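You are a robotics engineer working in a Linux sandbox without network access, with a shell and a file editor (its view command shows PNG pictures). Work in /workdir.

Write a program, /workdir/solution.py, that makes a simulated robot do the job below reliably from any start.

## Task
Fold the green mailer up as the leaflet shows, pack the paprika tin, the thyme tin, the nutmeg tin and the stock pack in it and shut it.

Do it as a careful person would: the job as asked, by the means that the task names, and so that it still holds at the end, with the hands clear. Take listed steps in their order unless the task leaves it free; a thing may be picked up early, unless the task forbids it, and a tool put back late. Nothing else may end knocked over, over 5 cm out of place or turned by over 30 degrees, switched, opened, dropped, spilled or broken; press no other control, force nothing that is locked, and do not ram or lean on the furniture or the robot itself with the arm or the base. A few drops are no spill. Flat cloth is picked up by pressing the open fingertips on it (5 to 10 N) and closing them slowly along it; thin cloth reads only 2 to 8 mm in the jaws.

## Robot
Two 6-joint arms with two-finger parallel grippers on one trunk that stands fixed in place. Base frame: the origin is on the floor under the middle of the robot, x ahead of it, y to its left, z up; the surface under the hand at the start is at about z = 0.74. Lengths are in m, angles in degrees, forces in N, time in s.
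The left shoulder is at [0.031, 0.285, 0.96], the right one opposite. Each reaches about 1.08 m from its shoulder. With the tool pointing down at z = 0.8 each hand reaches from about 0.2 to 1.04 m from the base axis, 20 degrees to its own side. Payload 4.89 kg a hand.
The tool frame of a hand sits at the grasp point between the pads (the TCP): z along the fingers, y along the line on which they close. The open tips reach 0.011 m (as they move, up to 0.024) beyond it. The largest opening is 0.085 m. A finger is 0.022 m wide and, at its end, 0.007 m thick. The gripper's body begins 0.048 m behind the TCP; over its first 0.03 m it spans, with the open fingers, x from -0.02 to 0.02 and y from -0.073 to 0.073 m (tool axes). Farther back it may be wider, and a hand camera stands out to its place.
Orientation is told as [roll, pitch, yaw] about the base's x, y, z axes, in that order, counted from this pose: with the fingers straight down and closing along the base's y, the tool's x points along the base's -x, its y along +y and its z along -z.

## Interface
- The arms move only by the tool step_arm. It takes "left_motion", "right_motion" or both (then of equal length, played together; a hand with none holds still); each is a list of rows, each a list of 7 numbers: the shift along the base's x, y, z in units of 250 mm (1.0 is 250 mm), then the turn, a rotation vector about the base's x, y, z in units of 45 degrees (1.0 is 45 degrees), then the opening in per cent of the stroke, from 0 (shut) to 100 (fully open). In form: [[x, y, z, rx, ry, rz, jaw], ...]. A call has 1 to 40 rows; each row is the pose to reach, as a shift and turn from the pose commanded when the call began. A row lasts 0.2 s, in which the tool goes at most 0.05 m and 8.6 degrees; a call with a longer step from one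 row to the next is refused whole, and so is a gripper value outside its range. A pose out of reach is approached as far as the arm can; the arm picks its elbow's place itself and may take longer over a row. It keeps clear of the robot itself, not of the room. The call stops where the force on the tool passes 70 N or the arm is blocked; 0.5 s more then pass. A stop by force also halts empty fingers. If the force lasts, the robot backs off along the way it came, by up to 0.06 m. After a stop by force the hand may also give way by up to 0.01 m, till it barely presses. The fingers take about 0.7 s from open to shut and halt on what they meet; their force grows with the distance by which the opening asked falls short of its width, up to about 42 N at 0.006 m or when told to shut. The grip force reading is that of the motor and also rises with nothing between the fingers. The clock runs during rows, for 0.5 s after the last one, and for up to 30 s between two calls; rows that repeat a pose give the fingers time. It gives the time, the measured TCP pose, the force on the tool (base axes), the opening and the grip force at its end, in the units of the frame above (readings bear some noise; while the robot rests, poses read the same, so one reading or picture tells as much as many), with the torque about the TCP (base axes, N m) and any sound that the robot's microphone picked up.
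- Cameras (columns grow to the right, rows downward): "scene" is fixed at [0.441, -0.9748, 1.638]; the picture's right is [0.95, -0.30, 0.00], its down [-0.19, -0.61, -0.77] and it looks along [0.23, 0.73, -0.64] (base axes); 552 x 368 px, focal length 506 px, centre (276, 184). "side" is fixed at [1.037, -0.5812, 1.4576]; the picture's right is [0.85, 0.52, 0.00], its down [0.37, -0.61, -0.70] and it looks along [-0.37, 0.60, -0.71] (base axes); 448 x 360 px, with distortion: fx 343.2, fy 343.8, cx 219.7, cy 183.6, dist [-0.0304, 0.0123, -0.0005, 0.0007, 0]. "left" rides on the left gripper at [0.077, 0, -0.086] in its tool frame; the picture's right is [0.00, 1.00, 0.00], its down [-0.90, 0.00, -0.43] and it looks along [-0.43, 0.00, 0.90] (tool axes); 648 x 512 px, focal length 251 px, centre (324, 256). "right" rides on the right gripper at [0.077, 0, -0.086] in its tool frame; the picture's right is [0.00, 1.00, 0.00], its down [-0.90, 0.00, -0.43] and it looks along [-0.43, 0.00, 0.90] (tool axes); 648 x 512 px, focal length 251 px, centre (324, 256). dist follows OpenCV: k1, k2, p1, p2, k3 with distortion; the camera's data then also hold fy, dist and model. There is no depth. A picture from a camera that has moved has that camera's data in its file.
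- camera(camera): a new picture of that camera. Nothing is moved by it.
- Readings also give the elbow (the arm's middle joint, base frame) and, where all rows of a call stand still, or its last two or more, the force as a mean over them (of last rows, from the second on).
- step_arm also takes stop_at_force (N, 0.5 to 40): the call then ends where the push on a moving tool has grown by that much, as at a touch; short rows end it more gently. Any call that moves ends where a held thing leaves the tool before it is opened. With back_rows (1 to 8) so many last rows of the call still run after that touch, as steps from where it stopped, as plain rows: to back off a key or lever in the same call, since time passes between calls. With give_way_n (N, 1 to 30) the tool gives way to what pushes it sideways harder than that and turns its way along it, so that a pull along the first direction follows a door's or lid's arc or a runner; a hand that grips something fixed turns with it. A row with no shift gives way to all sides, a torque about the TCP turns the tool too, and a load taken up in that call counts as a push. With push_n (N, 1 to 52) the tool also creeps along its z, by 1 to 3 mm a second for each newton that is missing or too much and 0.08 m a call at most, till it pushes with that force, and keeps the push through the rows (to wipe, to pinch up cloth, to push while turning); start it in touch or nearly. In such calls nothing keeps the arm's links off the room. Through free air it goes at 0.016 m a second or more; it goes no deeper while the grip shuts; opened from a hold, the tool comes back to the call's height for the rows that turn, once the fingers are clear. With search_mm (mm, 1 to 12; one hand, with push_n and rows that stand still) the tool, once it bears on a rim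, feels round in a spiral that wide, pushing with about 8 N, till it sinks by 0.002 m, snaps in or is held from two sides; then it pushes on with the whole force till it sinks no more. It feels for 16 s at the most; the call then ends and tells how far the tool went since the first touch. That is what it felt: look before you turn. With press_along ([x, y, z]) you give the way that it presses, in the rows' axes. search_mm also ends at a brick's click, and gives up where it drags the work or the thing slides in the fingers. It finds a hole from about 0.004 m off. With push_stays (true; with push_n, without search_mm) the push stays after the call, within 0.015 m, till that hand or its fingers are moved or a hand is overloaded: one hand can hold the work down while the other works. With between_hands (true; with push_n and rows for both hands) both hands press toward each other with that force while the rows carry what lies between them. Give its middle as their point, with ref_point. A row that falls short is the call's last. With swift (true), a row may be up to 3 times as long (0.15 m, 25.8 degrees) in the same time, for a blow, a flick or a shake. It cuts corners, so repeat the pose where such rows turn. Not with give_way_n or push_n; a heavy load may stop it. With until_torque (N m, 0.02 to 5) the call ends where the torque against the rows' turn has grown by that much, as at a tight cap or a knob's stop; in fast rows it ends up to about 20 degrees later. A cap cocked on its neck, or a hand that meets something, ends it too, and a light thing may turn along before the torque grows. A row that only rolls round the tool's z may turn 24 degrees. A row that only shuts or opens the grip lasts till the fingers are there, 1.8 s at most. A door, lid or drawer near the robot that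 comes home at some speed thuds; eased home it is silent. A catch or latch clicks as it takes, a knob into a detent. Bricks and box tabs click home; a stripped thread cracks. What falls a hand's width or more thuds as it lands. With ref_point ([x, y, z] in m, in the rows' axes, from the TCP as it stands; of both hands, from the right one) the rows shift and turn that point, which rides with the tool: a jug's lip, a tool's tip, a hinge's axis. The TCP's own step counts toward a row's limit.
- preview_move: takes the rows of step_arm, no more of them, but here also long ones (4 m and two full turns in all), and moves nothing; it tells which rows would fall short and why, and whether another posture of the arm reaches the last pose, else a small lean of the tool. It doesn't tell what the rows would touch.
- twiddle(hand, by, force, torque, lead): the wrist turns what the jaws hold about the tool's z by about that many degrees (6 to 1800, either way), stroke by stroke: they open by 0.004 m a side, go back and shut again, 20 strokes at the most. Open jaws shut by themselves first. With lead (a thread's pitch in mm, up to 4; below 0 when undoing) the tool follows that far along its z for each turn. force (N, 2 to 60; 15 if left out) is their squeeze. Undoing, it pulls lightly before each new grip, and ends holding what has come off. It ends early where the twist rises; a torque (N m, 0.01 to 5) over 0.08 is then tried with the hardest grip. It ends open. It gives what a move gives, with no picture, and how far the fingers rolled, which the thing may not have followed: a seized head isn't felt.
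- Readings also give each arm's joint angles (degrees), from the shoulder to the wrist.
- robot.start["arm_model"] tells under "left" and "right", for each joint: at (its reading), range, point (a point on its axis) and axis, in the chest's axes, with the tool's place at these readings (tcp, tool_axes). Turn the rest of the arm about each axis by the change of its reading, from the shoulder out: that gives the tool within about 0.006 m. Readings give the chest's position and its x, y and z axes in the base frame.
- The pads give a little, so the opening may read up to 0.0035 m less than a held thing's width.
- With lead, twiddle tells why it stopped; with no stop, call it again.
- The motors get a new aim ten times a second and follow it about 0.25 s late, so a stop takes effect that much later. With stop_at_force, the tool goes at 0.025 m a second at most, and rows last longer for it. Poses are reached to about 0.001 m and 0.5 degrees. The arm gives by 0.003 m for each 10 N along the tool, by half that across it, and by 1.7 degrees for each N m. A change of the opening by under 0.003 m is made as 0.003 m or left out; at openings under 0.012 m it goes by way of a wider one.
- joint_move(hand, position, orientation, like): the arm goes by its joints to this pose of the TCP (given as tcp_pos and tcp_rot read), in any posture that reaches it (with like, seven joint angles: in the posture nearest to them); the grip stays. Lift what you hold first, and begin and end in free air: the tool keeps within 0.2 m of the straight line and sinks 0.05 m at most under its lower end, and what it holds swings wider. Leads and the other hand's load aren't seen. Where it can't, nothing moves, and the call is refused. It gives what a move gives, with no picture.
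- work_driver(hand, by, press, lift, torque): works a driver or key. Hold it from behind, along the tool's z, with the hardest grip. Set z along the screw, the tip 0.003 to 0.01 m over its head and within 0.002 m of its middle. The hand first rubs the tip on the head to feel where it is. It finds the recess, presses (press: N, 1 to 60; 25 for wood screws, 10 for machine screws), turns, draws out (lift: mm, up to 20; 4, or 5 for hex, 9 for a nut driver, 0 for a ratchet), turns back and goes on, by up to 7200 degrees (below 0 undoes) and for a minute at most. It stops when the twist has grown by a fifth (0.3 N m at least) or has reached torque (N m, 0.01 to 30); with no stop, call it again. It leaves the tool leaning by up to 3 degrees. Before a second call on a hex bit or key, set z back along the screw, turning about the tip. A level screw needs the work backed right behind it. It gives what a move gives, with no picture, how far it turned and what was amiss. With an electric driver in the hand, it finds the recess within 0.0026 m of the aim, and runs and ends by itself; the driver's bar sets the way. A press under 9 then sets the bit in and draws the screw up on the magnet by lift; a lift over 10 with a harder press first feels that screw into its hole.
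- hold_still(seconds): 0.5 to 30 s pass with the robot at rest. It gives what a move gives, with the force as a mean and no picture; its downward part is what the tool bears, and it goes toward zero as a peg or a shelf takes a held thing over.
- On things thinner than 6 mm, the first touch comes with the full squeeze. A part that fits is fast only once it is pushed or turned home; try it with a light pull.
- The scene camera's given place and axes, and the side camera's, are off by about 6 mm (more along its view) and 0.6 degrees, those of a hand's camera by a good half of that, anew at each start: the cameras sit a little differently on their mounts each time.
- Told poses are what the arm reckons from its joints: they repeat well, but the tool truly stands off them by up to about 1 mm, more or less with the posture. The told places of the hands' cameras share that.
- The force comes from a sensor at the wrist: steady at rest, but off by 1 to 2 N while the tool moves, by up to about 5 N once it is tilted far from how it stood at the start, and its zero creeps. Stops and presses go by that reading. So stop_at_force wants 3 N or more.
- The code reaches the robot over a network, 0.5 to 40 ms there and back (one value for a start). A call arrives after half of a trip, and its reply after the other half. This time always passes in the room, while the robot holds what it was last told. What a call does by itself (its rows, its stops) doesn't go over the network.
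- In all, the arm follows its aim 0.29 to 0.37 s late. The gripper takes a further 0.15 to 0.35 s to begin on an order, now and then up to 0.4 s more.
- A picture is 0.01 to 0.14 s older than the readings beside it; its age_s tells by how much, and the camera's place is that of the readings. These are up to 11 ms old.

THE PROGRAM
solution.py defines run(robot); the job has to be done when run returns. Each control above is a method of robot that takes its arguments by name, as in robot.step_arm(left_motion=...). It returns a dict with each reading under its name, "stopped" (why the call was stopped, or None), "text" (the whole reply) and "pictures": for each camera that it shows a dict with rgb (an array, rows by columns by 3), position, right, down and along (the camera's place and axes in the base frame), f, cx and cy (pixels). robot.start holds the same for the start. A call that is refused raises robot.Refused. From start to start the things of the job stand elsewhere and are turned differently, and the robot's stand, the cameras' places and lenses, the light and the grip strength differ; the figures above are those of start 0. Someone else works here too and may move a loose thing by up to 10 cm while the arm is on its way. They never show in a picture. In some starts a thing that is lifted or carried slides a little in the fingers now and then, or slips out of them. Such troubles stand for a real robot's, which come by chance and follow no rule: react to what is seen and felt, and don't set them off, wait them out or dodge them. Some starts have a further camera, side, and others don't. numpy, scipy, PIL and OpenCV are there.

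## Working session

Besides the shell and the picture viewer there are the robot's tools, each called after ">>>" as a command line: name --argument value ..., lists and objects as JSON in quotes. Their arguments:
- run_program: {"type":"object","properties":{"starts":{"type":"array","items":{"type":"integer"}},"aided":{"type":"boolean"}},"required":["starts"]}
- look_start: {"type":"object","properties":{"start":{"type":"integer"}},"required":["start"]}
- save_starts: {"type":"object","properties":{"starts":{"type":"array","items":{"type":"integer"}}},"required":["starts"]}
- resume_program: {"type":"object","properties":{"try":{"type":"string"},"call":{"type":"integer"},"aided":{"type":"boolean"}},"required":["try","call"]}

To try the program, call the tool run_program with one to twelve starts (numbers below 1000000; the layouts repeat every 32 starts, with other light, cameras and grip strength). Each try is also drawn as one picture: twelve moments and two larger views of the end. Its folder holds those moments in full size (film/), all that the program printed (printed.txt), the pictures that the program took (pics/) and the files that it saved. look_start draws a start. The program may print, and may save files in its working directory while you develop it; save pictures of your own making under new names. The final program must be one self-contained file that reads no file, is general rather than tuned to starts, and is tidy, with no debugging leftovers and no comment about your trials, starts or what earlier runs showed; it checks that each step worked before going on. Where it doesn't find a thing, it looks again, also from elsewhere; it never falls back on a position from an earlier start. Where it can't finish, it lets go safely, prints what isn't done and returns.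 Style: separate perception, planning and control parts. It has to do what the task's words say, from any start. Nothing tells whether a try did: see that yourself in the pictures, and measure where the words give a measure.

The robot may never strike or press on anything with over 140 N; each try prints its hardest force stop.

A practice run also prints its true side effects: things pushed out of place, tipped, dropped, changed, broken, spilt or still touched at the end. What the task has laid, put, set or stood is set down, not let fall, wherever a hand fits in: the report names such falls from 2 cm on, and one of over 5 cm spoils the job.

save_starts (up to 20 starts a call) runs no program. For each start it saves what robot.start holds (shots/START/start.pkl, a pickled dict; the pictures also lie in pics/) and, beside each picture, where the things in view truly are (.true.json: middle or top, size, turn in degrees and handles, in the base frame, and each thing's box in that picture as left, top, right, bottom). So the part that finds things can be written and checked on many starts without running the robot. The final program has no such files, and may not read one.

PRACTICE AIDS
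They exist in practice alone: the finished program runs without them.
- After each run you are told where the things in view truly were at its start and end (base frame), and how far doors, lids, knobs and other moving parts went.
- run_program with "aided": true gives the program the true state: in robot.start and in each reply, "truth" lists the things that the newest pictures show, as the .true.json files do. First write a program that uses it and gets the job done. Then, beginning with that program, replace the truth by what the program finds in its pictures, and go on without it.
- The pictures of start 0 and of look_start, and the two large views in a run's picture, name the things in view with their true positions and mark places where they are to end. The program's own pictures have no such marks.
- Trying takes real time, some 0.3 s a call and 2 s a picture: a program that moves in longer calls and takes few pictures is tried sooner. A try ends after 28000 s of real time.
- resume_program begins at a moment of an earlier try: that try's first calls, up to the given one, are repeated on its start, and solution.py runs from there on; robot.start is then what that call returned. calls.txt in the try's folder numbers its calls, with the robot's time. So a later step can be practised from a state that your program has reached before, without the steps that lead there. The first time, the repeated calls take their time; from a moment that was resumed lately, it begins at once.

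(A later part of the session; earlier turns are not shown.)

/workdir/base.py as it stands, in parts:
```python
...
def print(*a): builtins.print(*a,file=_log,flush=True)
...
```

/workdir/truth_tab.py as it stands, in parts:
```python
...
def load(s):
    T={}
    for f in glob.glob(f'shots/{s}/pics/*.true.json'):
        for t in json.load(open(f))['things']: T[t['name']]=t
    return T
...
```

```bash
cd /workdir && cat model.py && cat truth_tab.py && cat geo.py
```

```text
"""Offline geometry (mm): gripper, arm, mailer."""
import numpy as np, cv2, pickle
from scipy.spatial.transform import Rotation as Rot
from scipy.spatial import ConvexHull
from scipy.optimize import least_squares
def V(*a): return np.array(a,float)
def rot(ax,deg): return Rot.from_rotvec(np.array(ax,float)/np.linalg.norm(ax)*np.radians(deg)).as_matrix()
def prism(yz,hx): return np.array([[s*hx,y,z] for y,z in yz for s in(-1,1)],float)
def link(a,b,r,hx):
    t=np.radians(np.arange(0,360,45)); c=np.stack([np.cos(t),np.sin(t)],1)*r
    return prism(np.vstack([c+a,c+b]),hx)
def cyl(a,b,r,n=12):
    a=V(*a);b=V(*b);d=(b-a)/np.linalg.norm(b-a);u=np.cross(d,[.3,.5,.81]);u/=np.linalg.norm(u);v=np.cross(d,u);t=np.arange(n)*2*np.pi/n
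    c=r*(np.outer(np.cos(t),u)+np.outer(np.sin(t),v)); return np.vstack([c+a,c+b])
def box(c,h,R=np.eye(3)): return np.array([[x,y,z] for x in(-1,1) for y in(-1,1) for z in(-1,1)])*h@R.T+c
def tipz(w): return -77.5+np.sqrt(57.5**2-(w/2-5.7)**2)+44.3
def gripper(w):
    """convex parts in the tool frame, opening w mm"""
    P={}; t=tipz(w); g=w/2
    sp=V(13.2,-77.5); fp=V(g+7.5,t-44.3); q=np.radians(40.06)-np.arctan2(*(fp-sp))
    cp=fp+V(18,-6.5); dp=V(30.6,-83.5); de=dp+V(31.5*np.cos(q)+4.1*np.sin(q),31.5*np.sin(q)-4.1*np.cos(q))
    for s,n in((1,'+'),(-1,'-')):
        m=V(1,s,1)
        P['pad'+n]=prism([(g,t),(g+2,t),(g+5.5,t-1.6),(g+7.3,t-5),(g+7.3,t-37.5),(g,t-37.5)],11)*m
        P['back'+n]=prism([(g+5,t-5),(g+10,t-7),(g+13.5,t-12),(g+13.5,t-44),(g+2,t-44)],9)*m
        P['foll'+n]=link(fp,cp,6,9)*m
        P['spring'+n]=link(sp,fp,6,19.5)*m
        P['coup'+n]=link(cp,de,6,13.5)*m
        P['drv'+n]=link(dp,de,6,9)*m
    P['palm']=np.vstack([prism([(-12,-65),(12,-65),(-38,-80),(38,-80),(-42,-95),(42,-95)],15),cyl((0,0,-100),(0,0,-101),37.5)])
    P['body']=cyl((0,0,-100),(0,0,-145),38)
    P['flange']=cyl((0,0,-145),(0,0,-290),42)
    Rc=rot([0,1,0],-25.5)
    P['cam']=box(V(77,0,-86)+Rc@V(0,0,-13),V(14,21,13),Rc)
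    P['stalk']=cyl((30,0,-125),(80,0,-100),7)
    P['box']=box(V(-50,0,-108),V(11,18,18))
    return P
OUT={ # name: parent, hinge point, axis, outline
'base':(None,None,None,[(-103.3,-59),(103.3,-59),(103.3,59),(-103.3,59)]),
'FW':('base',(0,-59),(-1,0),[(-100,-59),(-100,-117),(100,-117),(100,-59)]),
'BW':('base',(0,59),(1,0),[(-100,59),(-100,117),(100,117),(100,59)]),
'L':('BW',(0,117),(1,0),[(-92,117),(-92,231.5),(92,231.5),(92,117)]),
'TF':('L',(0,231.5),(1,0),[(-88,231.5),(-88,266),(-83,278),(-70,284),(70,284),(83,278),(88,266),(88,231.5)])}
for s,n in((1,'R'),(-1,'L')):
    f=lambda pts,sy=1:[(s*x,sy*y) for x,y in pts]
    ear=[(100,63),(151,63),(155,67),(155,100),(132,113),(100,115)]
    OUT[n+'FE']=('FW',(s*100,0),(0,-s),f(ear,-1)); OUT[n+'BE']=('BW',(s*100,0),(0,-s),f(ear))
    OUT[n+'OW']=('base',(s*103.3,0),(0,-s),f([(103.3,-60),(161.4,-60),(161.4,60),(103.3,60)]))
    OUT[n+'WT']=(n+'OW',(s*161.4,0),(0,-s),f([(161.4,-56),(168.1,-56),(168.1,56),(161.4,56)]))
    OUT[n+'IW']=(n+'WT',(s*168.1,0),(0,-s),f([(168.1,-56),(225.3,-53.5),(225.3,53.5),(168.1,56)]))
    OUT[n+'LW']=('L',(s*92,0),(0,-s),f([(92,120),(104,123),(114,130),(126,144),(141,168),(141,208),(92,225)]))
def poses(ang):
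    T={}
    for n,(par,hp,ax,o) in OUT.items():
        if par is None: T[n]=(np.eye(3),np.zeros(3)); continue
        R=rot([*ax,0],ang.get(n,0)+1e-9); h=V(*hp,1.5); Rp,tp=T[par]; T[n]=(Rp@R,Rp@(h-R@h)+tp)
    return T
def mailer(ang):
    T=poses(ang); return {n:np.array([[x,y,z] for x,y in OUT[n][3] for z in(0,3)])@T[n][0].T+T[n][1] for n in OUT}
def gjk(A,B):
    """distance of two convex point sets (0 if they meet)"""
    v=A.mean(0)-B.mean(0); S=[]
    from scipy.optimize import nnls
    for it in range(40):
        w=A[np.argmin(A@v)]-B[np.argmax(B@v)]
        if S and v@v-v@w<1e-2*max(1,np.linalg.norm(v)): break
        S.append(w); M=np.array(S).T
        lam,_=nnls(np.vstack([M,np.full(len(S),1e4)]),V(0,0,0,1e4)); lam/=lam.sum(); v=M@lam; S=[s for s,l in zip(S,lam) if l>1e-9]
        if v@v<1e-3: return 0.
    return float(np.linalg.norm(v))
def depth(A,B):
    D=(A[:,None]-B[None]).reshape(-1,3); return float(-ConvexHull(D).equations[:,3].max())
def near(PA,PB,lim):
    out=[]
    for a,A in PA.items():
        for b,B in PB.items():
            if (A.min(0)-B.max(0)>lim).any() or (B.min(0)-A.max(0)>lim).any(): continue
            d=gjk(A,B)
            if d==0: d=-depth(A,B)
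            if d<lim: out.append((round(d,1),a,b))
    return sorted(out)
AM=pickle.load(open('/workdir/shots/0/start.pkl','rb'))['arm_model']
def fk(h,q):
    m=AM[h]; R=np.eye(3); t=np.zeros(3); pts=[]
    for i in range(7):
        p=V(*m['point'][i])*1000+V(0,0,960); pts.append(R@p+t)
        if i==2: continue
        Ri=rot(m['axis'][i],q[i]-m['at'][i]+1e-9); t=R@(p-Ri@p)+t; R=R@Ri
    return R@(V(*m['tcp'])*1000+V(0,0,960))+t, R@np.array(m['tool_axes']).T, pts
def ik(h,p,R,q0=None):
    q0=np.array(AM[h]['at'] if q0 is None else q0,float)
    def f(q):
        a,b,_=fk(h,q); return np.r_[a-p,Rot.from_matrix(b@R.T).as_rotvec()*300,q[2]]
    r=least_squares(f,q0,max_nfev=60); return r.x,np.abs(r.fun).max()
def arm(h,q):
    _,_,p=fk(h,q); u=lambda v:v/np.linalg.norm(v)
    a=u(p[5]-p[4]); b=u(p[6]-p[5])
    return {'fore':cyl(p[3],p[4],45),'w1':cyl(p[4]-a*45,p[5],42),'w2':cyl(p[5]-b*55,p[6],42)}
def place(P,p,R): return {k:v@R.T+p for k,v in P.items()}
def draw(im,P,proj,col):
    for v in P.values():
        q=proj(v); cv2.polylines(im,[cv2.convexHull(np.round(q*16).astype('i4'))],True,col,1,cv2.LINE_AA,4)
import json,glob,numpy as np,pickle
def load(s):
    T={}
    for f in glob.glob(f'shots/{s}/pics/*.true.json'):
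        for t in json.load(open(f))['things']: T[t['name']]=t
    return T
if __name__=='__main__':
  names=set()
  for s in range(32):
    T=load(s); names|=set(T)
    m=T['green mailer']
    print(s,m['centre'],m['size'],m['yaw'],T['green mailer inside']['size'],'|',*[ (n[:3],T[n]['centre'][:2],T[n]['size'] if s<0 else T[n]['yaw']) for n in ['paprika tin','thyme tin','nutmeg tin','stock pack'] if n in T])
  print(names)
  print({tuple(load(s)[n]['size']) for s in range(32) for n in ['paprika tin','thyme tin','nutmeg tin','stock pack'] if n in load(s)})
from truth_tab import *
import collections
acc=collections.defaultdict(list)
for s in range(32):
    T=load(s); m=T['green mailer']; c=np.array(m['centre'])
    # refine yaw through pivots
    a=np.radians(m['yaw']); 
    P=[(n,np.array(t['centre'])-c) for n,t in T.items() if n in('green mailer tuck flap','green mailer lid','green mailer front wall','green mailer back wall')]
    if P:
        v=sum(p*(-1 if 'front' in n else 1)*np.linalg.norm(p) for n,p in P); a=np.arctan2(v[1],v[0])-np.pi/2
    R=np.array([[np.cos(a),-np.sin(a),0],[np.sin(a),np.cos(a),0],[0,0,1]])
    for n,t in T.items():
        if 'mailer ' in n and 'pivot' in t:
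            acc[n,'centre'].append(R.T@(t['centre']-c)); acc[n,'pivot'].append(R.T@(t['pivot']-c)); acc[n,'axis'].append(R.T@t['axis']/1000)
            if 'handles' in t: acc[n,'handle'].append(R.T@(t['handles'][0]-c))
        if n=='green mailer inside': acc[n,'top'].append(R.T@(t['top']-c))
for k in sorted(acc): print(k,len(acc[k]),np.round(np.mean(acc[k],0)*1000,1),np.round(np.std(acc[k],0)*1000,1))
```

View /workdir/start0/pics/000_scene.png

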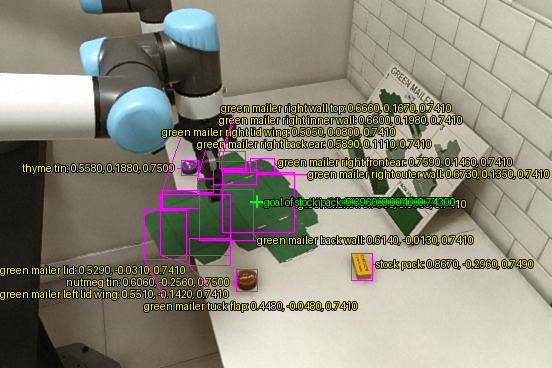

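```bash
cd /workdir && python truth_tab.py | cut -c1-260; ls runs; ls shots/26/pics; python -c "
import truth_tab,json
T=truth_tab.load(26)
for n,t in T.items(): print(n,{k:v for k,v in t.items() if k not in('name',)})
" | cut -c1-420
```

```text
0 [0.7, 0.005, 0.741] [0.206, 0.118, 0.003] 102.0 [0.162, 0.091] | ('pap', [0.631, 0.327], -159.0) ('thy', [0.558, 0.188], 96.0) ('nut', [0.606, -0.256], 178.0) ('sto', [0.867, -0.296], -102.0)
1 [0.731, -0.042, 0.741] [0.206, 0.118, 0.003] -88.0 [0.162, 0.091] | ('pap', [0.719, 0.277], 165.0) ('thy', [0.839, 0.236], -32.0) ('nut', [0.852, -0.417], 97.0) ('sto', [0.741, -0.332], -59.0)
2 [0.682, -0.027, 0.741] [0.206, 0.118, 0.003] -97.0 [0.162, 0.091] | ('pap', [0.677, 0.262], 154.0) ('thy', [0.657, 0.419], 49.0) ('nut', [0.783, -0.282], 177.0) ('sto', [0.667, -0.312], -114.0)
3 [0.623, -0.003, 0.741] [0.206, 0.118, 0.003] -78.0 [0.162, 0.091] | ('pap', [0.607, 0.338], 129.0) ('thy', [0.691, 0.388], 69.0) ('nut', [0.655, -0.339], -47.0) ('sto', [0.785, -0.2], -22.0)
4 [0.627, 0.096, 0.741] [0.206, 0.118, 0.003] -88.0 [0.162, 0.091] | ('pap', [0.867, 0.326], 2.0) ('thy', [0.773, 0.357], -110.0) ('nut', [0.766, -0.143], -32.0) ('sto', [0.601, -0.192], 155.0)
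5 [0.779, 0.006, 0.741] [0.206, 0.118, 0.003] 106.0 [0.162, 0.091] | ('pap', [0.771, 0.311], -101.0) ('thy', [0.877, 0.32], 158.0) ('nut', [0.707, -0.227], -64.0) ('sto', [0.746, -0.365], -163.0)
6 [0.636, -0.02, 0.741] [0.206, 0.118, 0.003] -102.0 [0.162, 0.091] | ('pap', [0.558, 0.21], -25.0) ('thy', [0.858, 0.229], -97.0) ('nut', [0.565, -0.318], -62.0) ('sto', [0.809, -0.329], 10.0)
7 [0.681, 0.026, 0.741] [0.206, 0.118, 0.003] -91.0 [0.162, 0.091] | ('pap', [0.855, 0.3], 45.0) ('thy', [0.575, 0.287], 45.0) ('nut', [0.837, -0.286], -82.0) ('sto', [0.758, -0.273], 1.0)
8 [0.822, 0.058, 0.741] [0.206, 0.118, 0.003] 121.0 [0.162, 0.091] | ('pap', [0.735, 0.408], 167.0) ('thy', [0.641, 0.346], -54.0) ('nut', [0.883, -0.275], -74.0) ('sto', [0.619, -0.242], 108.0)
9 [0.667, 0.089, 0.741] [0.206, 0.118, 0.003] -95.0 [0.162, 0.091] | ('pap', [0.6, 0.404], 120.0) ('thy', [0.693, 0.385], 71.0) ('nut', [0.603, -0.247], -148.0) ('sto', [0.75, -0.261], 89.0)
10 [0.72, -0.1, 0.741] [0.206, 0.118, 0.003] -89.0 [0.162, 0.091] | ('pap', [0.82, 0.151], 67.0) ('thy', [0.646, 0.351], -100.0) ('nut', [0.881, -0.372], -138.0) ('sto', [0.629, -0.368], 143.0)
11 [0.653, -0.005, 0.741] [0.206, 0.118, 0.003] -43.0 [0.162, 0.091] | ('pap', [0.566, 0.235], 12.0) ('thy', [0.659, 0.274], -149.0) ('nut', [0.617, -0.239], -36.0) ('sto', [0.626, -0.338], -48.0)
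12 [0.672, 0.103, 0.741] [0.206, 0.118, 0.003] 4.0 [0.162, 0.091] | ('pap', [0.698, 0.46], 98.0) ('thy', [0.555, 0.469], -172.0) ('nut', [0.697, -0.096], 103.0) ('sto', [0.618, -0.099], -64.0)
13 [0.696, -0.03, 0.741] [0.206, 0.118, 0.003] -128.0 [0.162, 0.091] | ('pap', [0.641, 0.216], -92.0) ('thy', [0.735, 0.257], -122.0) ('nut', [0.656, -0.389], -13.0) ('sto', [0.926, -0.356], 78.0)
14 [0.71, 0.018, 0.741] [0.206, 0.118, 0.003] -121.0 [0.162, 0.091] | ('pap', [0.64, 0.329], 25.0) ('thy', [0.848, 0.297], -127.0) ('nut', [0.601, -0.328], -151.0) ('sto', [0.819, -0.312], -124.0)
15 [0.884, -0.062, 0.741] [0.206, 0.118, 0.003] 88.0 [0.162, 0.091] | ('pap', [0.651, 0.161], 42.0) ('thy', [0.824, 0.307], -87.0) ('nut', [0.661, -0.302], -165.0) ('sto', [0.839, -0.365], 4.0)
16 [0.75, -0.039, 0.741] [0.206, 0.118, 0.003] 15.0 [0.162, 0.091] | ('pap', [0.915, 0.162], 108.0) ('thy', [0.612, 0.285], 76.0) ('nut', [0.892, -0.274], -43.0) ('sto', [0.654, -0.374], 112.0)
17 [0.695, -0.025, 0.741] [0.206, 0.118, 0.003] -58.0 [0.162, 0.091] | ('pap', [0.671, 0.335], 65.0) ('thy', [0.944, 0.266], 47.0) ('nut', [0.903, -0.204], -68.0) ('sto', [0.651, -0.399], 140.0)
18 [0.639, -0.095, 0.741] [0.206, 0.118, 0.003] -111.0 [0.162, 0.091] | ('pap', [0.527, 0.168], 165.0) ('thy', [0.728, 0.283], 7.0) ('nut', [0.692, -0.376], -46.0) ('sto', [0.523, -0.368], -113.0)
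19 [0.665, 0.111, 0.741] [0.206, 0.118, 0.003] -133.0 [0.162, 0.091] | ('pap', [0.556, 0.296], 98.0) ('thy', [0.74, 0.396], -78.0) ('nut', [0.546, -0.263], 112.0) ('sto', [0.688, -0.341], 154.0)
20 [0.832, 0.029, 0.741] [0.206, 0.118, 0.003] 49.0 [0.162, 0.091] | ('pap', [0.683, 0.393], -156.0) ('thy', [0.861, 0.284], -82.0) ('nut', [0.797, -0.22], 45.0) ('sto', [0.649, -0.065], 42.0)
21 [0.677, 0.004, 0.741] [0.206, 0.118, 0.003] -98.0 [0.162, 0.091] | ('pap', [0.828, 0.245], 111.0) ('thy', [0.681, 0.337], -35.0) ('nut', [0.65, -0.311], -119.0) ('sto', [0.779, -0.274], 49.0)
22 [0.629, 0.124, 0.741] [0.206, 0.118, 0.003] -74.0 [0.162, 0.091] | ('pap', [0.527, 0.406], -158.0) ('thy', [0.598, 0.5], -138.0) ('nut', [0.52, -0.163], 92.0) ('sto', [0.611, -0.261], -139.0)
23 [0.738, 0.135, 0.741] [0.206, 0.118, 0.003] -69.0 [0.162, 0.091] | ('pap', [0.63, 0.438], 107.0) ('thy', [0.596, 0.348], -169.0) ('nut', [0.784, -0.256], 37.0) ('sto', [0.843, -0.163], -139.0)
24 [0.712, -0.012, 0.741] [0.206, 0.118, 0.003] -44.0 [0.162, 0.091] | ('pap', [0.68, 0.285], -154.0) ('thy', [0.586, 0.322], 114.0) ('nut', [0.823, -0.255], 165.0) ('sto', [0.829, -0.346], 118.0)
25 [0.698, 0.113, 0.741] [0.206, 0.118, 0.003] -114.0 [0.162, 0.091] | ('pap', [0.624, 0.322], -74.0) ('thy', [0.715, 0.474], 24.0) ('nut', [0.736, -0.162], -67.0) ('sto', [0.86, -0.179], 56.0)
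26 [0.677, -0.031, 0.741] [0.206, 0.118, 0.003] -89.0 [0.162, 0.091] | ('pap', [0.725, 0.327], 27.0) ('thy', [0.554, 0.154], 4.0) ('nut', [0.627, -0.347], -33.0) ('sto', [0.586, -0.257], 14.0)
27 [0.692, -0.056, 0.741] [0.206, 0.118, 0.003] -122.0 [0.162, 0.091] | ('pap', [0.691, 0.349], -130.0) ('thy', [0.723, 0.206], -155.0) ('nut', [0.684, -0.345], -128.0) ('sto', [0.728, -0.432], 176.0)
28 [0.756, -0.096, 0.741] [0.206, 0.118, 0.003] -72.0 [0.162, 0.091] | ('pap', [0.76, 0.239], -69.0) ('thy', [0.862, 0.311], -108.0) ('nut', [0.716, -0.344], 36.0) ('sto', [0.959, -0.276], 94.0)
29 [0.718, -0.006, 0.741] [0.206, 0.118, 0.003] -94.0 [0.162, 0.091] | ('pap', [0.683, 0.317], -47.0) ('thy', [0.849, 0.228], -98.0) ('nut', [0.87, -0.291], 50.0) ('sto', [0.725, -0.318], 93.0)
30 [0.737, 0.07, 0.741] [0.206, 0.118, 0.003] -87.0 [0.162, 0.091] | ('pap', [0.69, 0.374], 116.0) ('thy', [0.881, 0.312], -131.0) ('nut', [0.9, -0.347], 127.0) ('sto', [0.641, -0.396], -160.0)
31 [0.688, -0.057, 0.741] [0.206, 0.118, 0.003] -104.0 [0.162, 0.091] | ('pap', [0.848, 0.23], -159.0) ('thy', [0.684, 0.354], -47.0) ('nut', [0.745, -0.301], 89.0) ('sto', [0.829, -0.36], 7.0)
{'green mailer tuck flap', 'green mailer right lid wing', 'green mailer left back ear', 'green mailer right outer wall', 'green mailer left inner wall', 'green mailer front wall', 'paprika tin', 'green mailer right wall top', 'green mailer right front ear', 'g
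{(0.064, 0.032, 0.019), (0.048, 0.048, 0.02)}
003_start0
004_start26
005_start26
006_start26
007_start26
008_start26
009_start26
010_start26
011_start26
012_start26
013_start26
014_start26
015_start26
016_start26
017_start15
000_left.json
000_left.png
000_left.true.json
000_right.json
000_right.png
000_right.true.json
000_scene.json
000_scene.png
000_scene.true.json
000_side.json
000_side.png
000_side.true.json
green mailer {'centre': [0.677, -0.031, 0.741], 'size': [0.206, 0.118, 0.003], 'yaw': -89.0, 'tilt': 0, 'foot_top_z': [0.74, 0.743], 'box': [124, 250, 266, 314]}
paprika tin {'centre': [0.725, 0.327, 0.75], 'size': [0.048, 0.048, 0.02], 'yaw': 27.0, 'tilt': 0, 'foot_top_z': [0.74, 0.76], 'box': [398, 297, 412, 325]}
green mailer inside {'top': [0.681, -0.031, 0.743], 'size': [0.162, 0.091], 'yaw': -89.0}
thyme tin {'centre': [0.554, 0.154, 0.75], 'size': [0.048, 0.048, 0.02], 'yaw': 4.0, 'tilt': 0, 'foot_top_z': [0.74, 0.76], 'box': [293, 195, 328, 232]}
nutmeg tin {'centre': [0.627, -0.347, 0.75], 'size': [0.048, 0.048, 0.02], 'yaw': -33.0, 'tilt': 0, 'foot_top_z': [0.74, 0.76], 'box': [0, 249, 8, 270]}
stock pack {'centre': [0.586, -0.257, 0.749], 'size': [0.064, 0.032, 0.019], 'yaw': 14.0, 'tilt': 0, 'foot_top_z': [0.74, 0.759], 'box': [0, 208, 60, 257]}
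green mailer left front ear {'centre': [0.588, 0.093, 0.741], 'handles': [[0.592, 0.114, 0.741]], 'moves': 'turns', 'axis': [1.0, 0.02, 0.0], 'pivot': [0.587, 0.067, 0.741], 'now': -0.0, 'shut_open': [90.0, 0.0], 'box': [251, 216, 291, 249]}
green mailer left inner wall {'centre': [0.674, 0.166, 0.741], 'handles': [[0.673, 0.186, 0.741]], 'moves': 'turns', 'axis': [1.0, 0.02, 0.0], 'pivot': [0.674, 0.137, 0.741], 'now': 0.0, 'shut_open': [90.0, 0.0], 'box': [300, 252, 338, 311]}
green mailer left wall top {'centre': [0.674, 0.134, 0.741], 'moves': 'turns', 'axis': [1.0, 0.02, 0.0], 'pivot': [0.674, 0.13, 0.741], 'now': 0.0, 'shut_open': [90.0, 0.0], 'box': [296, 252, 303, 311]}
green mailer left outer wall {'centre': [0.675, 0.101, 0.741], 'moves': 'turns', 'axis': [1.0, 0.02, 0.0], 'pivot': [0.675, 0.072, 0.741], 'now': -0.0, 'shut_open': [90.0, 0.0], 'box': [258, 249, 300, 314]}
green mailer front wall {'centre': [0.589, -0.033, 0.741], 'moves': 'turns', 'axis': [-0.02, 1.0, 0.0], 'pivot': [0.618, -0.032, 0.741], 'now': 0.0, 'shut_open': [90.0, 0.0], 'box': [112, 214, 256, 253]}
green mailer right front ear {'centre': [0.593, -0.159, 0.741], 'handles': [[0.597, -0.179, 0.741]], 'moves': 'turns', 'axis': [-1.0, -0.02, 0.0], 'pivot': [0.59, -0.133, 0.741], 'now': -0.0, 'shut_open': [90.0, 0.0], 'box': [80, 217, 126, 251]}
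green mailer left back ear {'centre': [0.762, 0.096, 0.741], 'handles': [[0.757, 0.117, 0.741]], 'moves': 'turns', 'axis': [1.0, 0.02, 0.0], 'pivot': [0.764, 0.07, 0.741], 'now': 0.0, 'shut_open': [90.0, 0.0], 'box': [265, 313, 297, 337]}
green mailer right inner wall {'centre': [0.681, -0.228, 0.741], 'handles': [[0.681, -0.248, 0.741]], 'moves': 'turns', 'axis': [-1.0, -0.02, 0.0], 'pivot': [0.68, -0.199, 0.741], 'now': 0.0, 'shut_open': [90.0, 0.0], 'box': [48, 254, 111, 313]}
green mailer right wall top {'centre': [0.68, -0.196, 0.741], 'moves': 'turns', 'axis': [-1.0, -0.02, 0.0], 'pivot': [0.68, -0.192, 0.741], 'now': 0.0, 'shut_open': [90.0, 0.0], 'box': [84, 254, 114, 313]}
green mailer right outer wall {'centre': [0.679, -0.164, 0.741], 'moves': 'turns', 'axis': [-1.0, -0.02, 0.0], 'pivot': [0.679, -0.134, 0.741], 'now': -0.0, 'shut_open': [90.0, 0.0], 'box': [86, 251, 148, 315]}
```

```bash
cd /workdir && ls runs/016_start26 runs/016_start26/pics runs/013_start26/pics runs/003_start0/pics pics | head -120; cat runs/016_start26/log.txt | cut -c1-220 | tail -30
```

```text
pics:
all_scene.png
l003.png
l006.png
l008.png
l010.png
m.png
ortho.png

runs/003_start0/pics:
000_left.json
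000_left.png
000_right.json
000_right.png
000_scene.json
000_scene.png
000_side.json
000_side.png
003_left.json
003_left.png
006_left.json
006_left.png
008_left.json
008_left.png
010_left.json
010_left.png

runs/013_start26/pics:
000_left.json
000_left.png
000_right.json
000_right.png
000_scene.json
000_scene.png
000_side.json
000_side.png
021_right.json
021_right.png
022_side.json
022_side.png
045_right.json
045_right.png
048_right.json
048_right.png

runs/016_start26:
calls.txt
film
film.png
log.txt
printed.txt
solution.py
   released t69 l[-30.2,27.2,27.8] F[-2.3,-3.1,34.4] w0 r[59.7,-121.5,44.4] F[4.0,0.7,0.0] w0  M [-0.0,-1.0,1.0] -87.0 0 FW=50.0
push 100 dwell 0 t72 l[-30.2,27.2,27.8] F[-2.0,-3.1,34.3] w0 r[60.0,-60.1,77.8] F[-0.7,-3.9,-0.8] w0  M [-0.0,-1.0,1.0] -87.0 0 FW=99.4
   released t75 l[-30.2,27.3,27.8] F[-2.2,-2.9,33.9] w0 r[59.9,-121.2,43.8] F[4.4,0.1,-1.1] w0  M [-0.0,-1.0,1.0] -87.0 0 FW=52.5
push 100 dwell 10 t78 l[-30.2,27.3,27.8] F[-2.3,-2.9,34.3] w0 r[59.6,-60.0,77.5] F[1.0,-3.3,-1.7] w0  M [-0.0,-1.0,1.0] -87.0 0 FW=99.5
   held t88 l[-30.2,27.4,27.8] F[-2.1,-2.3,34.2] w0 r[59.7,-59.9,77.5] F[1.2,-3.0,-1.7] w0  M [-0.0,-1.0,1.0] -87.0 0 FW=99.5
   released t91 l[-30.1,27.4,27.8] F[-2.1,-2.3,33.6] w0 r[59.7,-121.7,44.4] F[4.6,0.2,0.1] w0  M [-0.0,-1.0,1.0] -87.0 0 FW=57.6
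push 100 dwell 30 t94 l[-30.1,27.4,27.8] F[-2.0,-2.4,34.2] w0 r[59.7,-60.0,77.5] F[0.3,-3.3,-0.7] w0  M [0.0,0.0,1.0] -87.0 0 FW=99.5
   held t125 l[-30.0,27.7,27.8] F[-1.6,-1.4,33.8] w0 r[60.0,-59.7,77.6] F[1.8,-3.0,-0.8] w0  M [0.0,0.0,1.0] -87.0 0 FW=99.5
   released t128 l[-30.0,27.7,27.8] F[-1.7,-1.3,33.4] w0 r[59.6,-121.7,43.7] F[4.3,0.4,-0.9] w0  M [0.0,0.0,1.0] -87.0 0 FW=57.7
push 130 dwell 0 t130 l[-30.0,27.7,27.8] F[-1.2,-1.2,33.7] w0 r[59.4,-34.5,69.0] F[0.6,-2.9,1.7] w0  M [0.0,0.0,1.0] -87.0 0 FW=126.6
   released t133 l[-30.0,27.7,27.8] F[-1.5,-1.5,33.4] w0 r[60.2,-121.2,44.6] F[4.0,0.8,-0.2] w0  M [0.0,0.0,1.0] -87.0 0 FW=64.2
push 130 dwell 0 t136 l[-30.0,27.7,27.8] F[-1.6,-1.6,34.1] w0 r[59.5,-34.0,67.9] F[1.5,-3.9,-0.3] w0  M [0.0,0.0,1.0] -87.0 0 FW=127.6
   released t139 l[-29.8,27.9,27.7] F[-1.2,-1.4,33.5] w0 r[60.0,-121.7,44.1] F[4.4,1.0,-0.7] w0  M [0.0,0.0,1.0] -87.0 0 FW=67.4
push 130 dwell 3 t142 l[-29.8,27.9,27.7] F[-1.3,-1.7,34.0] w0 r[59.6,-34.3,68.7] F[1.9,-3.0,1.7] w0  M [0.0,0.0,1.0] -87.0 0 FW=127.0
   held t145 l[-29.8,27.9,27.7] F[-1.4,-1.1,33.5] w0 r[59.5,-34.3,68.7] F[2.4,-2.4,1.8] w0  M [0.0,0.0,1.0] -87.0 0 FW=127.1
   released t148 l[-29.8,27.9,27.7] F[-1.5,-1.2,33.7] w0 r[59.6,-121.7,44.3] F[3.7,1.1,-0.6] w0  M [0.0,0.0,1.0] -87.0 0 FW=73.3
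push 130 dwell 10 t151 l[-29.8,27.9,27.7] F[-1.1,-1.3,33.7] w0 r[59.6,-34.3,68.0] F[1.3,-4.2,0.5] w0  M [0.0,0.0,1.0] -87.0 0 FW=127.5
   held t162 l[-29.8,28.0,27.7] F[-1.4,-1.1,33.4] w0 r[59.6,-34.0,68.0] F[1.7,-3.9,0.4] w0  M [0.0,0.0,1.0] -87.0 0 FW=127.6
   released t164 l[-29.8,28.0,27.7] F[-1.2,-1.0,33.7] w0 r[59.9,-121.5,44.0] F[4.3,1.0,0.2] w0  M [0.0,0.0,1.0] -87.0 0 FW=75.5
push 130 dwell 30 t167 l[-29.8,28.0,27.7] F[-1.2,-0.7,33.7] w0 r[59.7,-34.6,68.4] F[1.7,-2.7,0.7] w0  M [0.0,0.0,1.0] -87.0 0 FW=126.9
   held t198 l[-29.8,28.2,27.8] F[-1.2,0.0,33.3] w0 r[59.8,-34.3,68.3] F[-0.5,-2.2,0.6] w0  M [0.0,0.0,1.0] -87.0 0 FW=127.1
   released t201 l[-29.8,28.2,27.8] F[-1.4,-0.7,33.8] w0 r[59.6,-122.1,44.2] F[4.4,0.8,0.3] w0  M [0.0,0.0,1.0] -87.0 0 FW=75.5
push 130 dwell 90 t204 l[-29.7,28.2,27.8] F[-0.9,-0.4,33.7] w0 r[59.6,-34.3,68.2] F[1.3,-2.9,0.1] w0  M [0.0,0.0,1.0] -87.0 0 FW=126.9
   held t234 l[-29.7,28.3,27.8] F[-0.9,0.3,33.3] w0 r[59.6,-34.1,68.4] F[1.1,-1.9,-0.1] w0  M [0.0,0.0,1.0] -87.0 0 FW=126.9
   held t265 l[-29.7,28.4,27.8] F[-0.9,0.3,33.3] w0 r[59.6,-34.0,68.5] F[0.9,-1.8,0.6] w0  M [0.0,0.0,1.0] -87.0 0 FW=126.8
   held t295 l[-29.7,28.4,27.8] F[-0.7,0.5,33.1] w0 r[59.6,-34.0,68.6] F[1.0,-1.6,0.7] w0  M [0.0,1.0,1.0] -87.0 0 FW=126.7
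   released t298 l[-29.9,28.3,27.7] F[-1.0,0.6,33.2] w0 r[59.7,-121.1,44.6] F[4.2,0.6,-0.4] w0  M [0.0,1.0,1.0] -87.0 0 FW=75.5
   free t329 l[-29.9,28.3,27.7] F[-0.7,0.4,33.5] w0 r[59.6,-121.0,44.6] F[4.0,0.7,-0.3] w0  M [0.0,1.0,1.0] -87.0 0 FW=75.5
   free t359 l[-29.9,28.3,27.7] F[-0.7,0.5,33.1] w0 r[59.6,-121.0,44.6] F[3.9,0.3,0.0] w0  M [0.0,1.0,1.0] -87.0 0 FW=75.5
   free t390 l[-29.9,28.3,27.7] F[-0.8,0.4,33.3] w0 r[59.6,-121.0,44.6] F[3.9,0.7,0.2] w0  M [0.0,1.0,1.0] -87.0 0 FW=75.5ls: cannot access 'runs/016_start26/pics': No such file or directory
```

View /workdir/runs/016_start26/film.png

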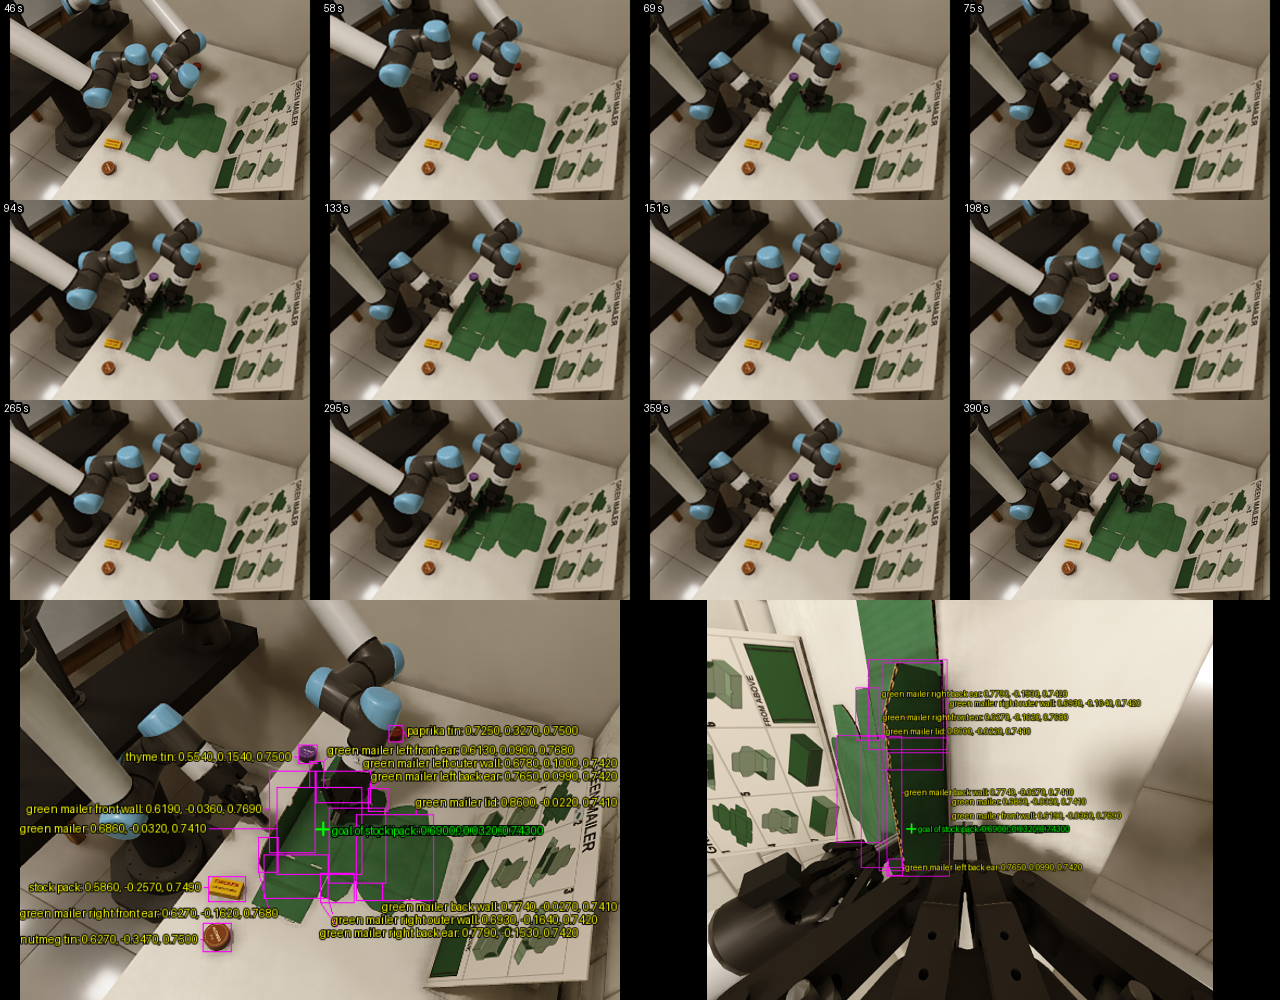

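View /workdir/pics/ortho.png

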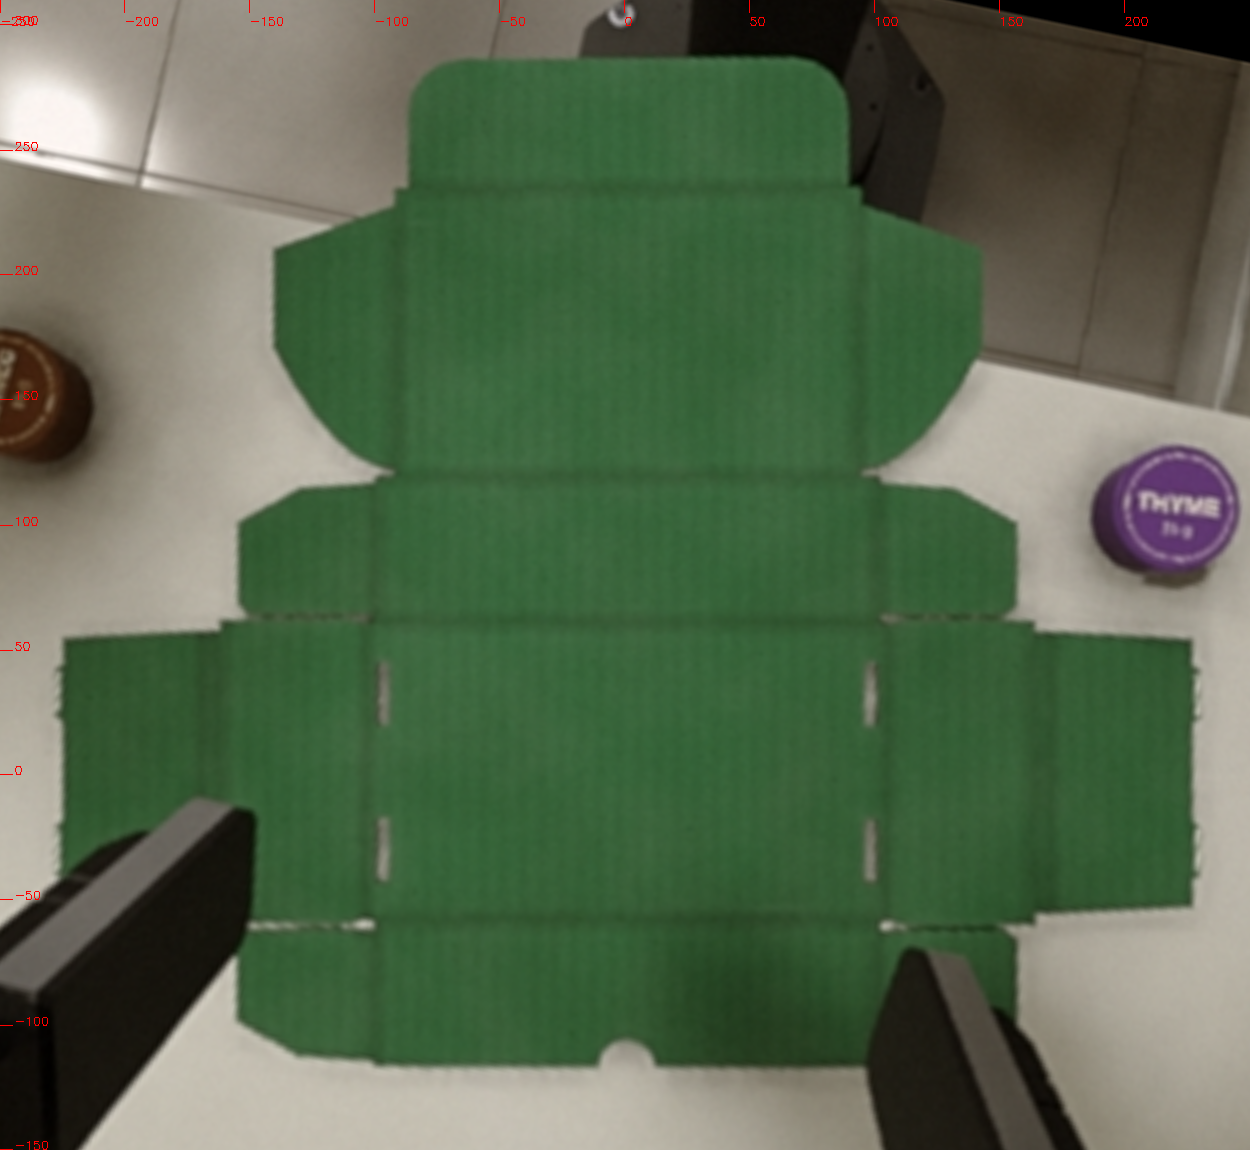

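```bash
cd /workdir && tail -n +66 runs/016_start26/solution.py; cat runs/016_start26/printed.txt | cut -c1-300 | head -40; head -12 runs/016_start26/log.txt | cut -c1-220
```

```text
        return s.c,s.M
import builtins
_log=open('log.txt','w')
def print(*a): builtins.print(*a,file=_log,flush=True)
def tool(zdir,ydir):
    z=V(*zdir); z/=np.linalg.norm(z); y=V(*ydir); y=y-z*(y@z); y/=np.linalg.norm(y)
    return np.stack([np.cross(y,z),y,z],1)
def run(robot):
    A=Arms(robot)
    c,M=A.frame(); W=lambda x,y,z:c+M@V(x,y,z)/1000
    A.move('right',A.p['right']+V(-.02,0,.08))
    ori=lambda t:M@rot([1,0,0],t)@tool([0,0,-1],[0,-1,0])
    tip=V(0,0,0.024)
    def T(y,z,t=0): return (W(60,y,z)-ori(t)@tip,ori(t),0)
    A.move('left',A.p['left']+V(0,0,.01)); A.move('left',A.p['left']+V(0,0,.05))
    RL=M@rot([0,1,0],-15)@rot([1,0,0],-10)@tool([0,0,-1],[0,1,0])
    A.move('left',W(-30,25,90),RL,0); A.move('left',W(-30,25,35))
    A.move('left',W(-30,25,20),stop_at_force=4,v=0.002)
    A.move('left',push_n=35,push_stays=True,press_along=[0,0,-1]); A.show('lpush')
    A.move('right',*T(-135,70,35)); A.move('right',*T(-130,9,45)); A.show('low')
    def push(a,r=52):  # tip on the outer face
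        t=np.clip(110-a,10,45); a=np.radians(a); return T(-59-r*np.cos(a)-5*np.sin(a),1.5+r*np.sin(a)-5*np.cos(a),t)
    A.move('right',*T(-118,9,45))
    prev=20
    for a,dw in ((100,0),(100,0),(100,10),(100,30),(130,0),(130,0),(130,3),(130,10),(130,30),(130,90)):
        A.path({'right':[push(b) for b in np.linspace(prev,a,8)]}); A.show('push %d dwell %d'%(a,dw))
        while dw>0: r=robot.hold_still(seconds=min(30,dw)); dw-=30; A.note(r); A.last=r; A.show('   held')
        prev=35
        A.path({'right':[push(b) for b in np.linspace(a,prev,8)]}); A.show('   released')
    for i in range(3): r=robot.hold_still(seconds=30); A.note(r); A.last=r; A.show('   free')
   off by left 0.009734474818910316  t: [-4.1, 0.1, 91.1]
right_force: [-0.2, -0.3, 0.1]
right_ft_torque: [0.04, -0.04, 0.0]
right_width: 0.0852
right_gripper_force: 0.1
right_joint angles: [23.4, 25.6, 0.0, 103.2, 132.5, 91.6, -67.7]
right_elbow: [0.225, -0.3411, 1.3431]
left joints allow a turn about the tool's z of: [190.0, -150.0]

   stopped: stopped in row 2 (left hand): the held thing left the tool; the comman
   stopped: stopped in row 6 (left hand): the force on the tool changed by as much
lpush t60 l[-30.1,25.1,27.9] F[-1.7,-2.6,11.8] w0 r[26.7,-122.2,123.3] F[0.3,-0.2,-0.2] w85  M [-0.1,-3.0,1.0] -88.0 0 FW=17.0
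```

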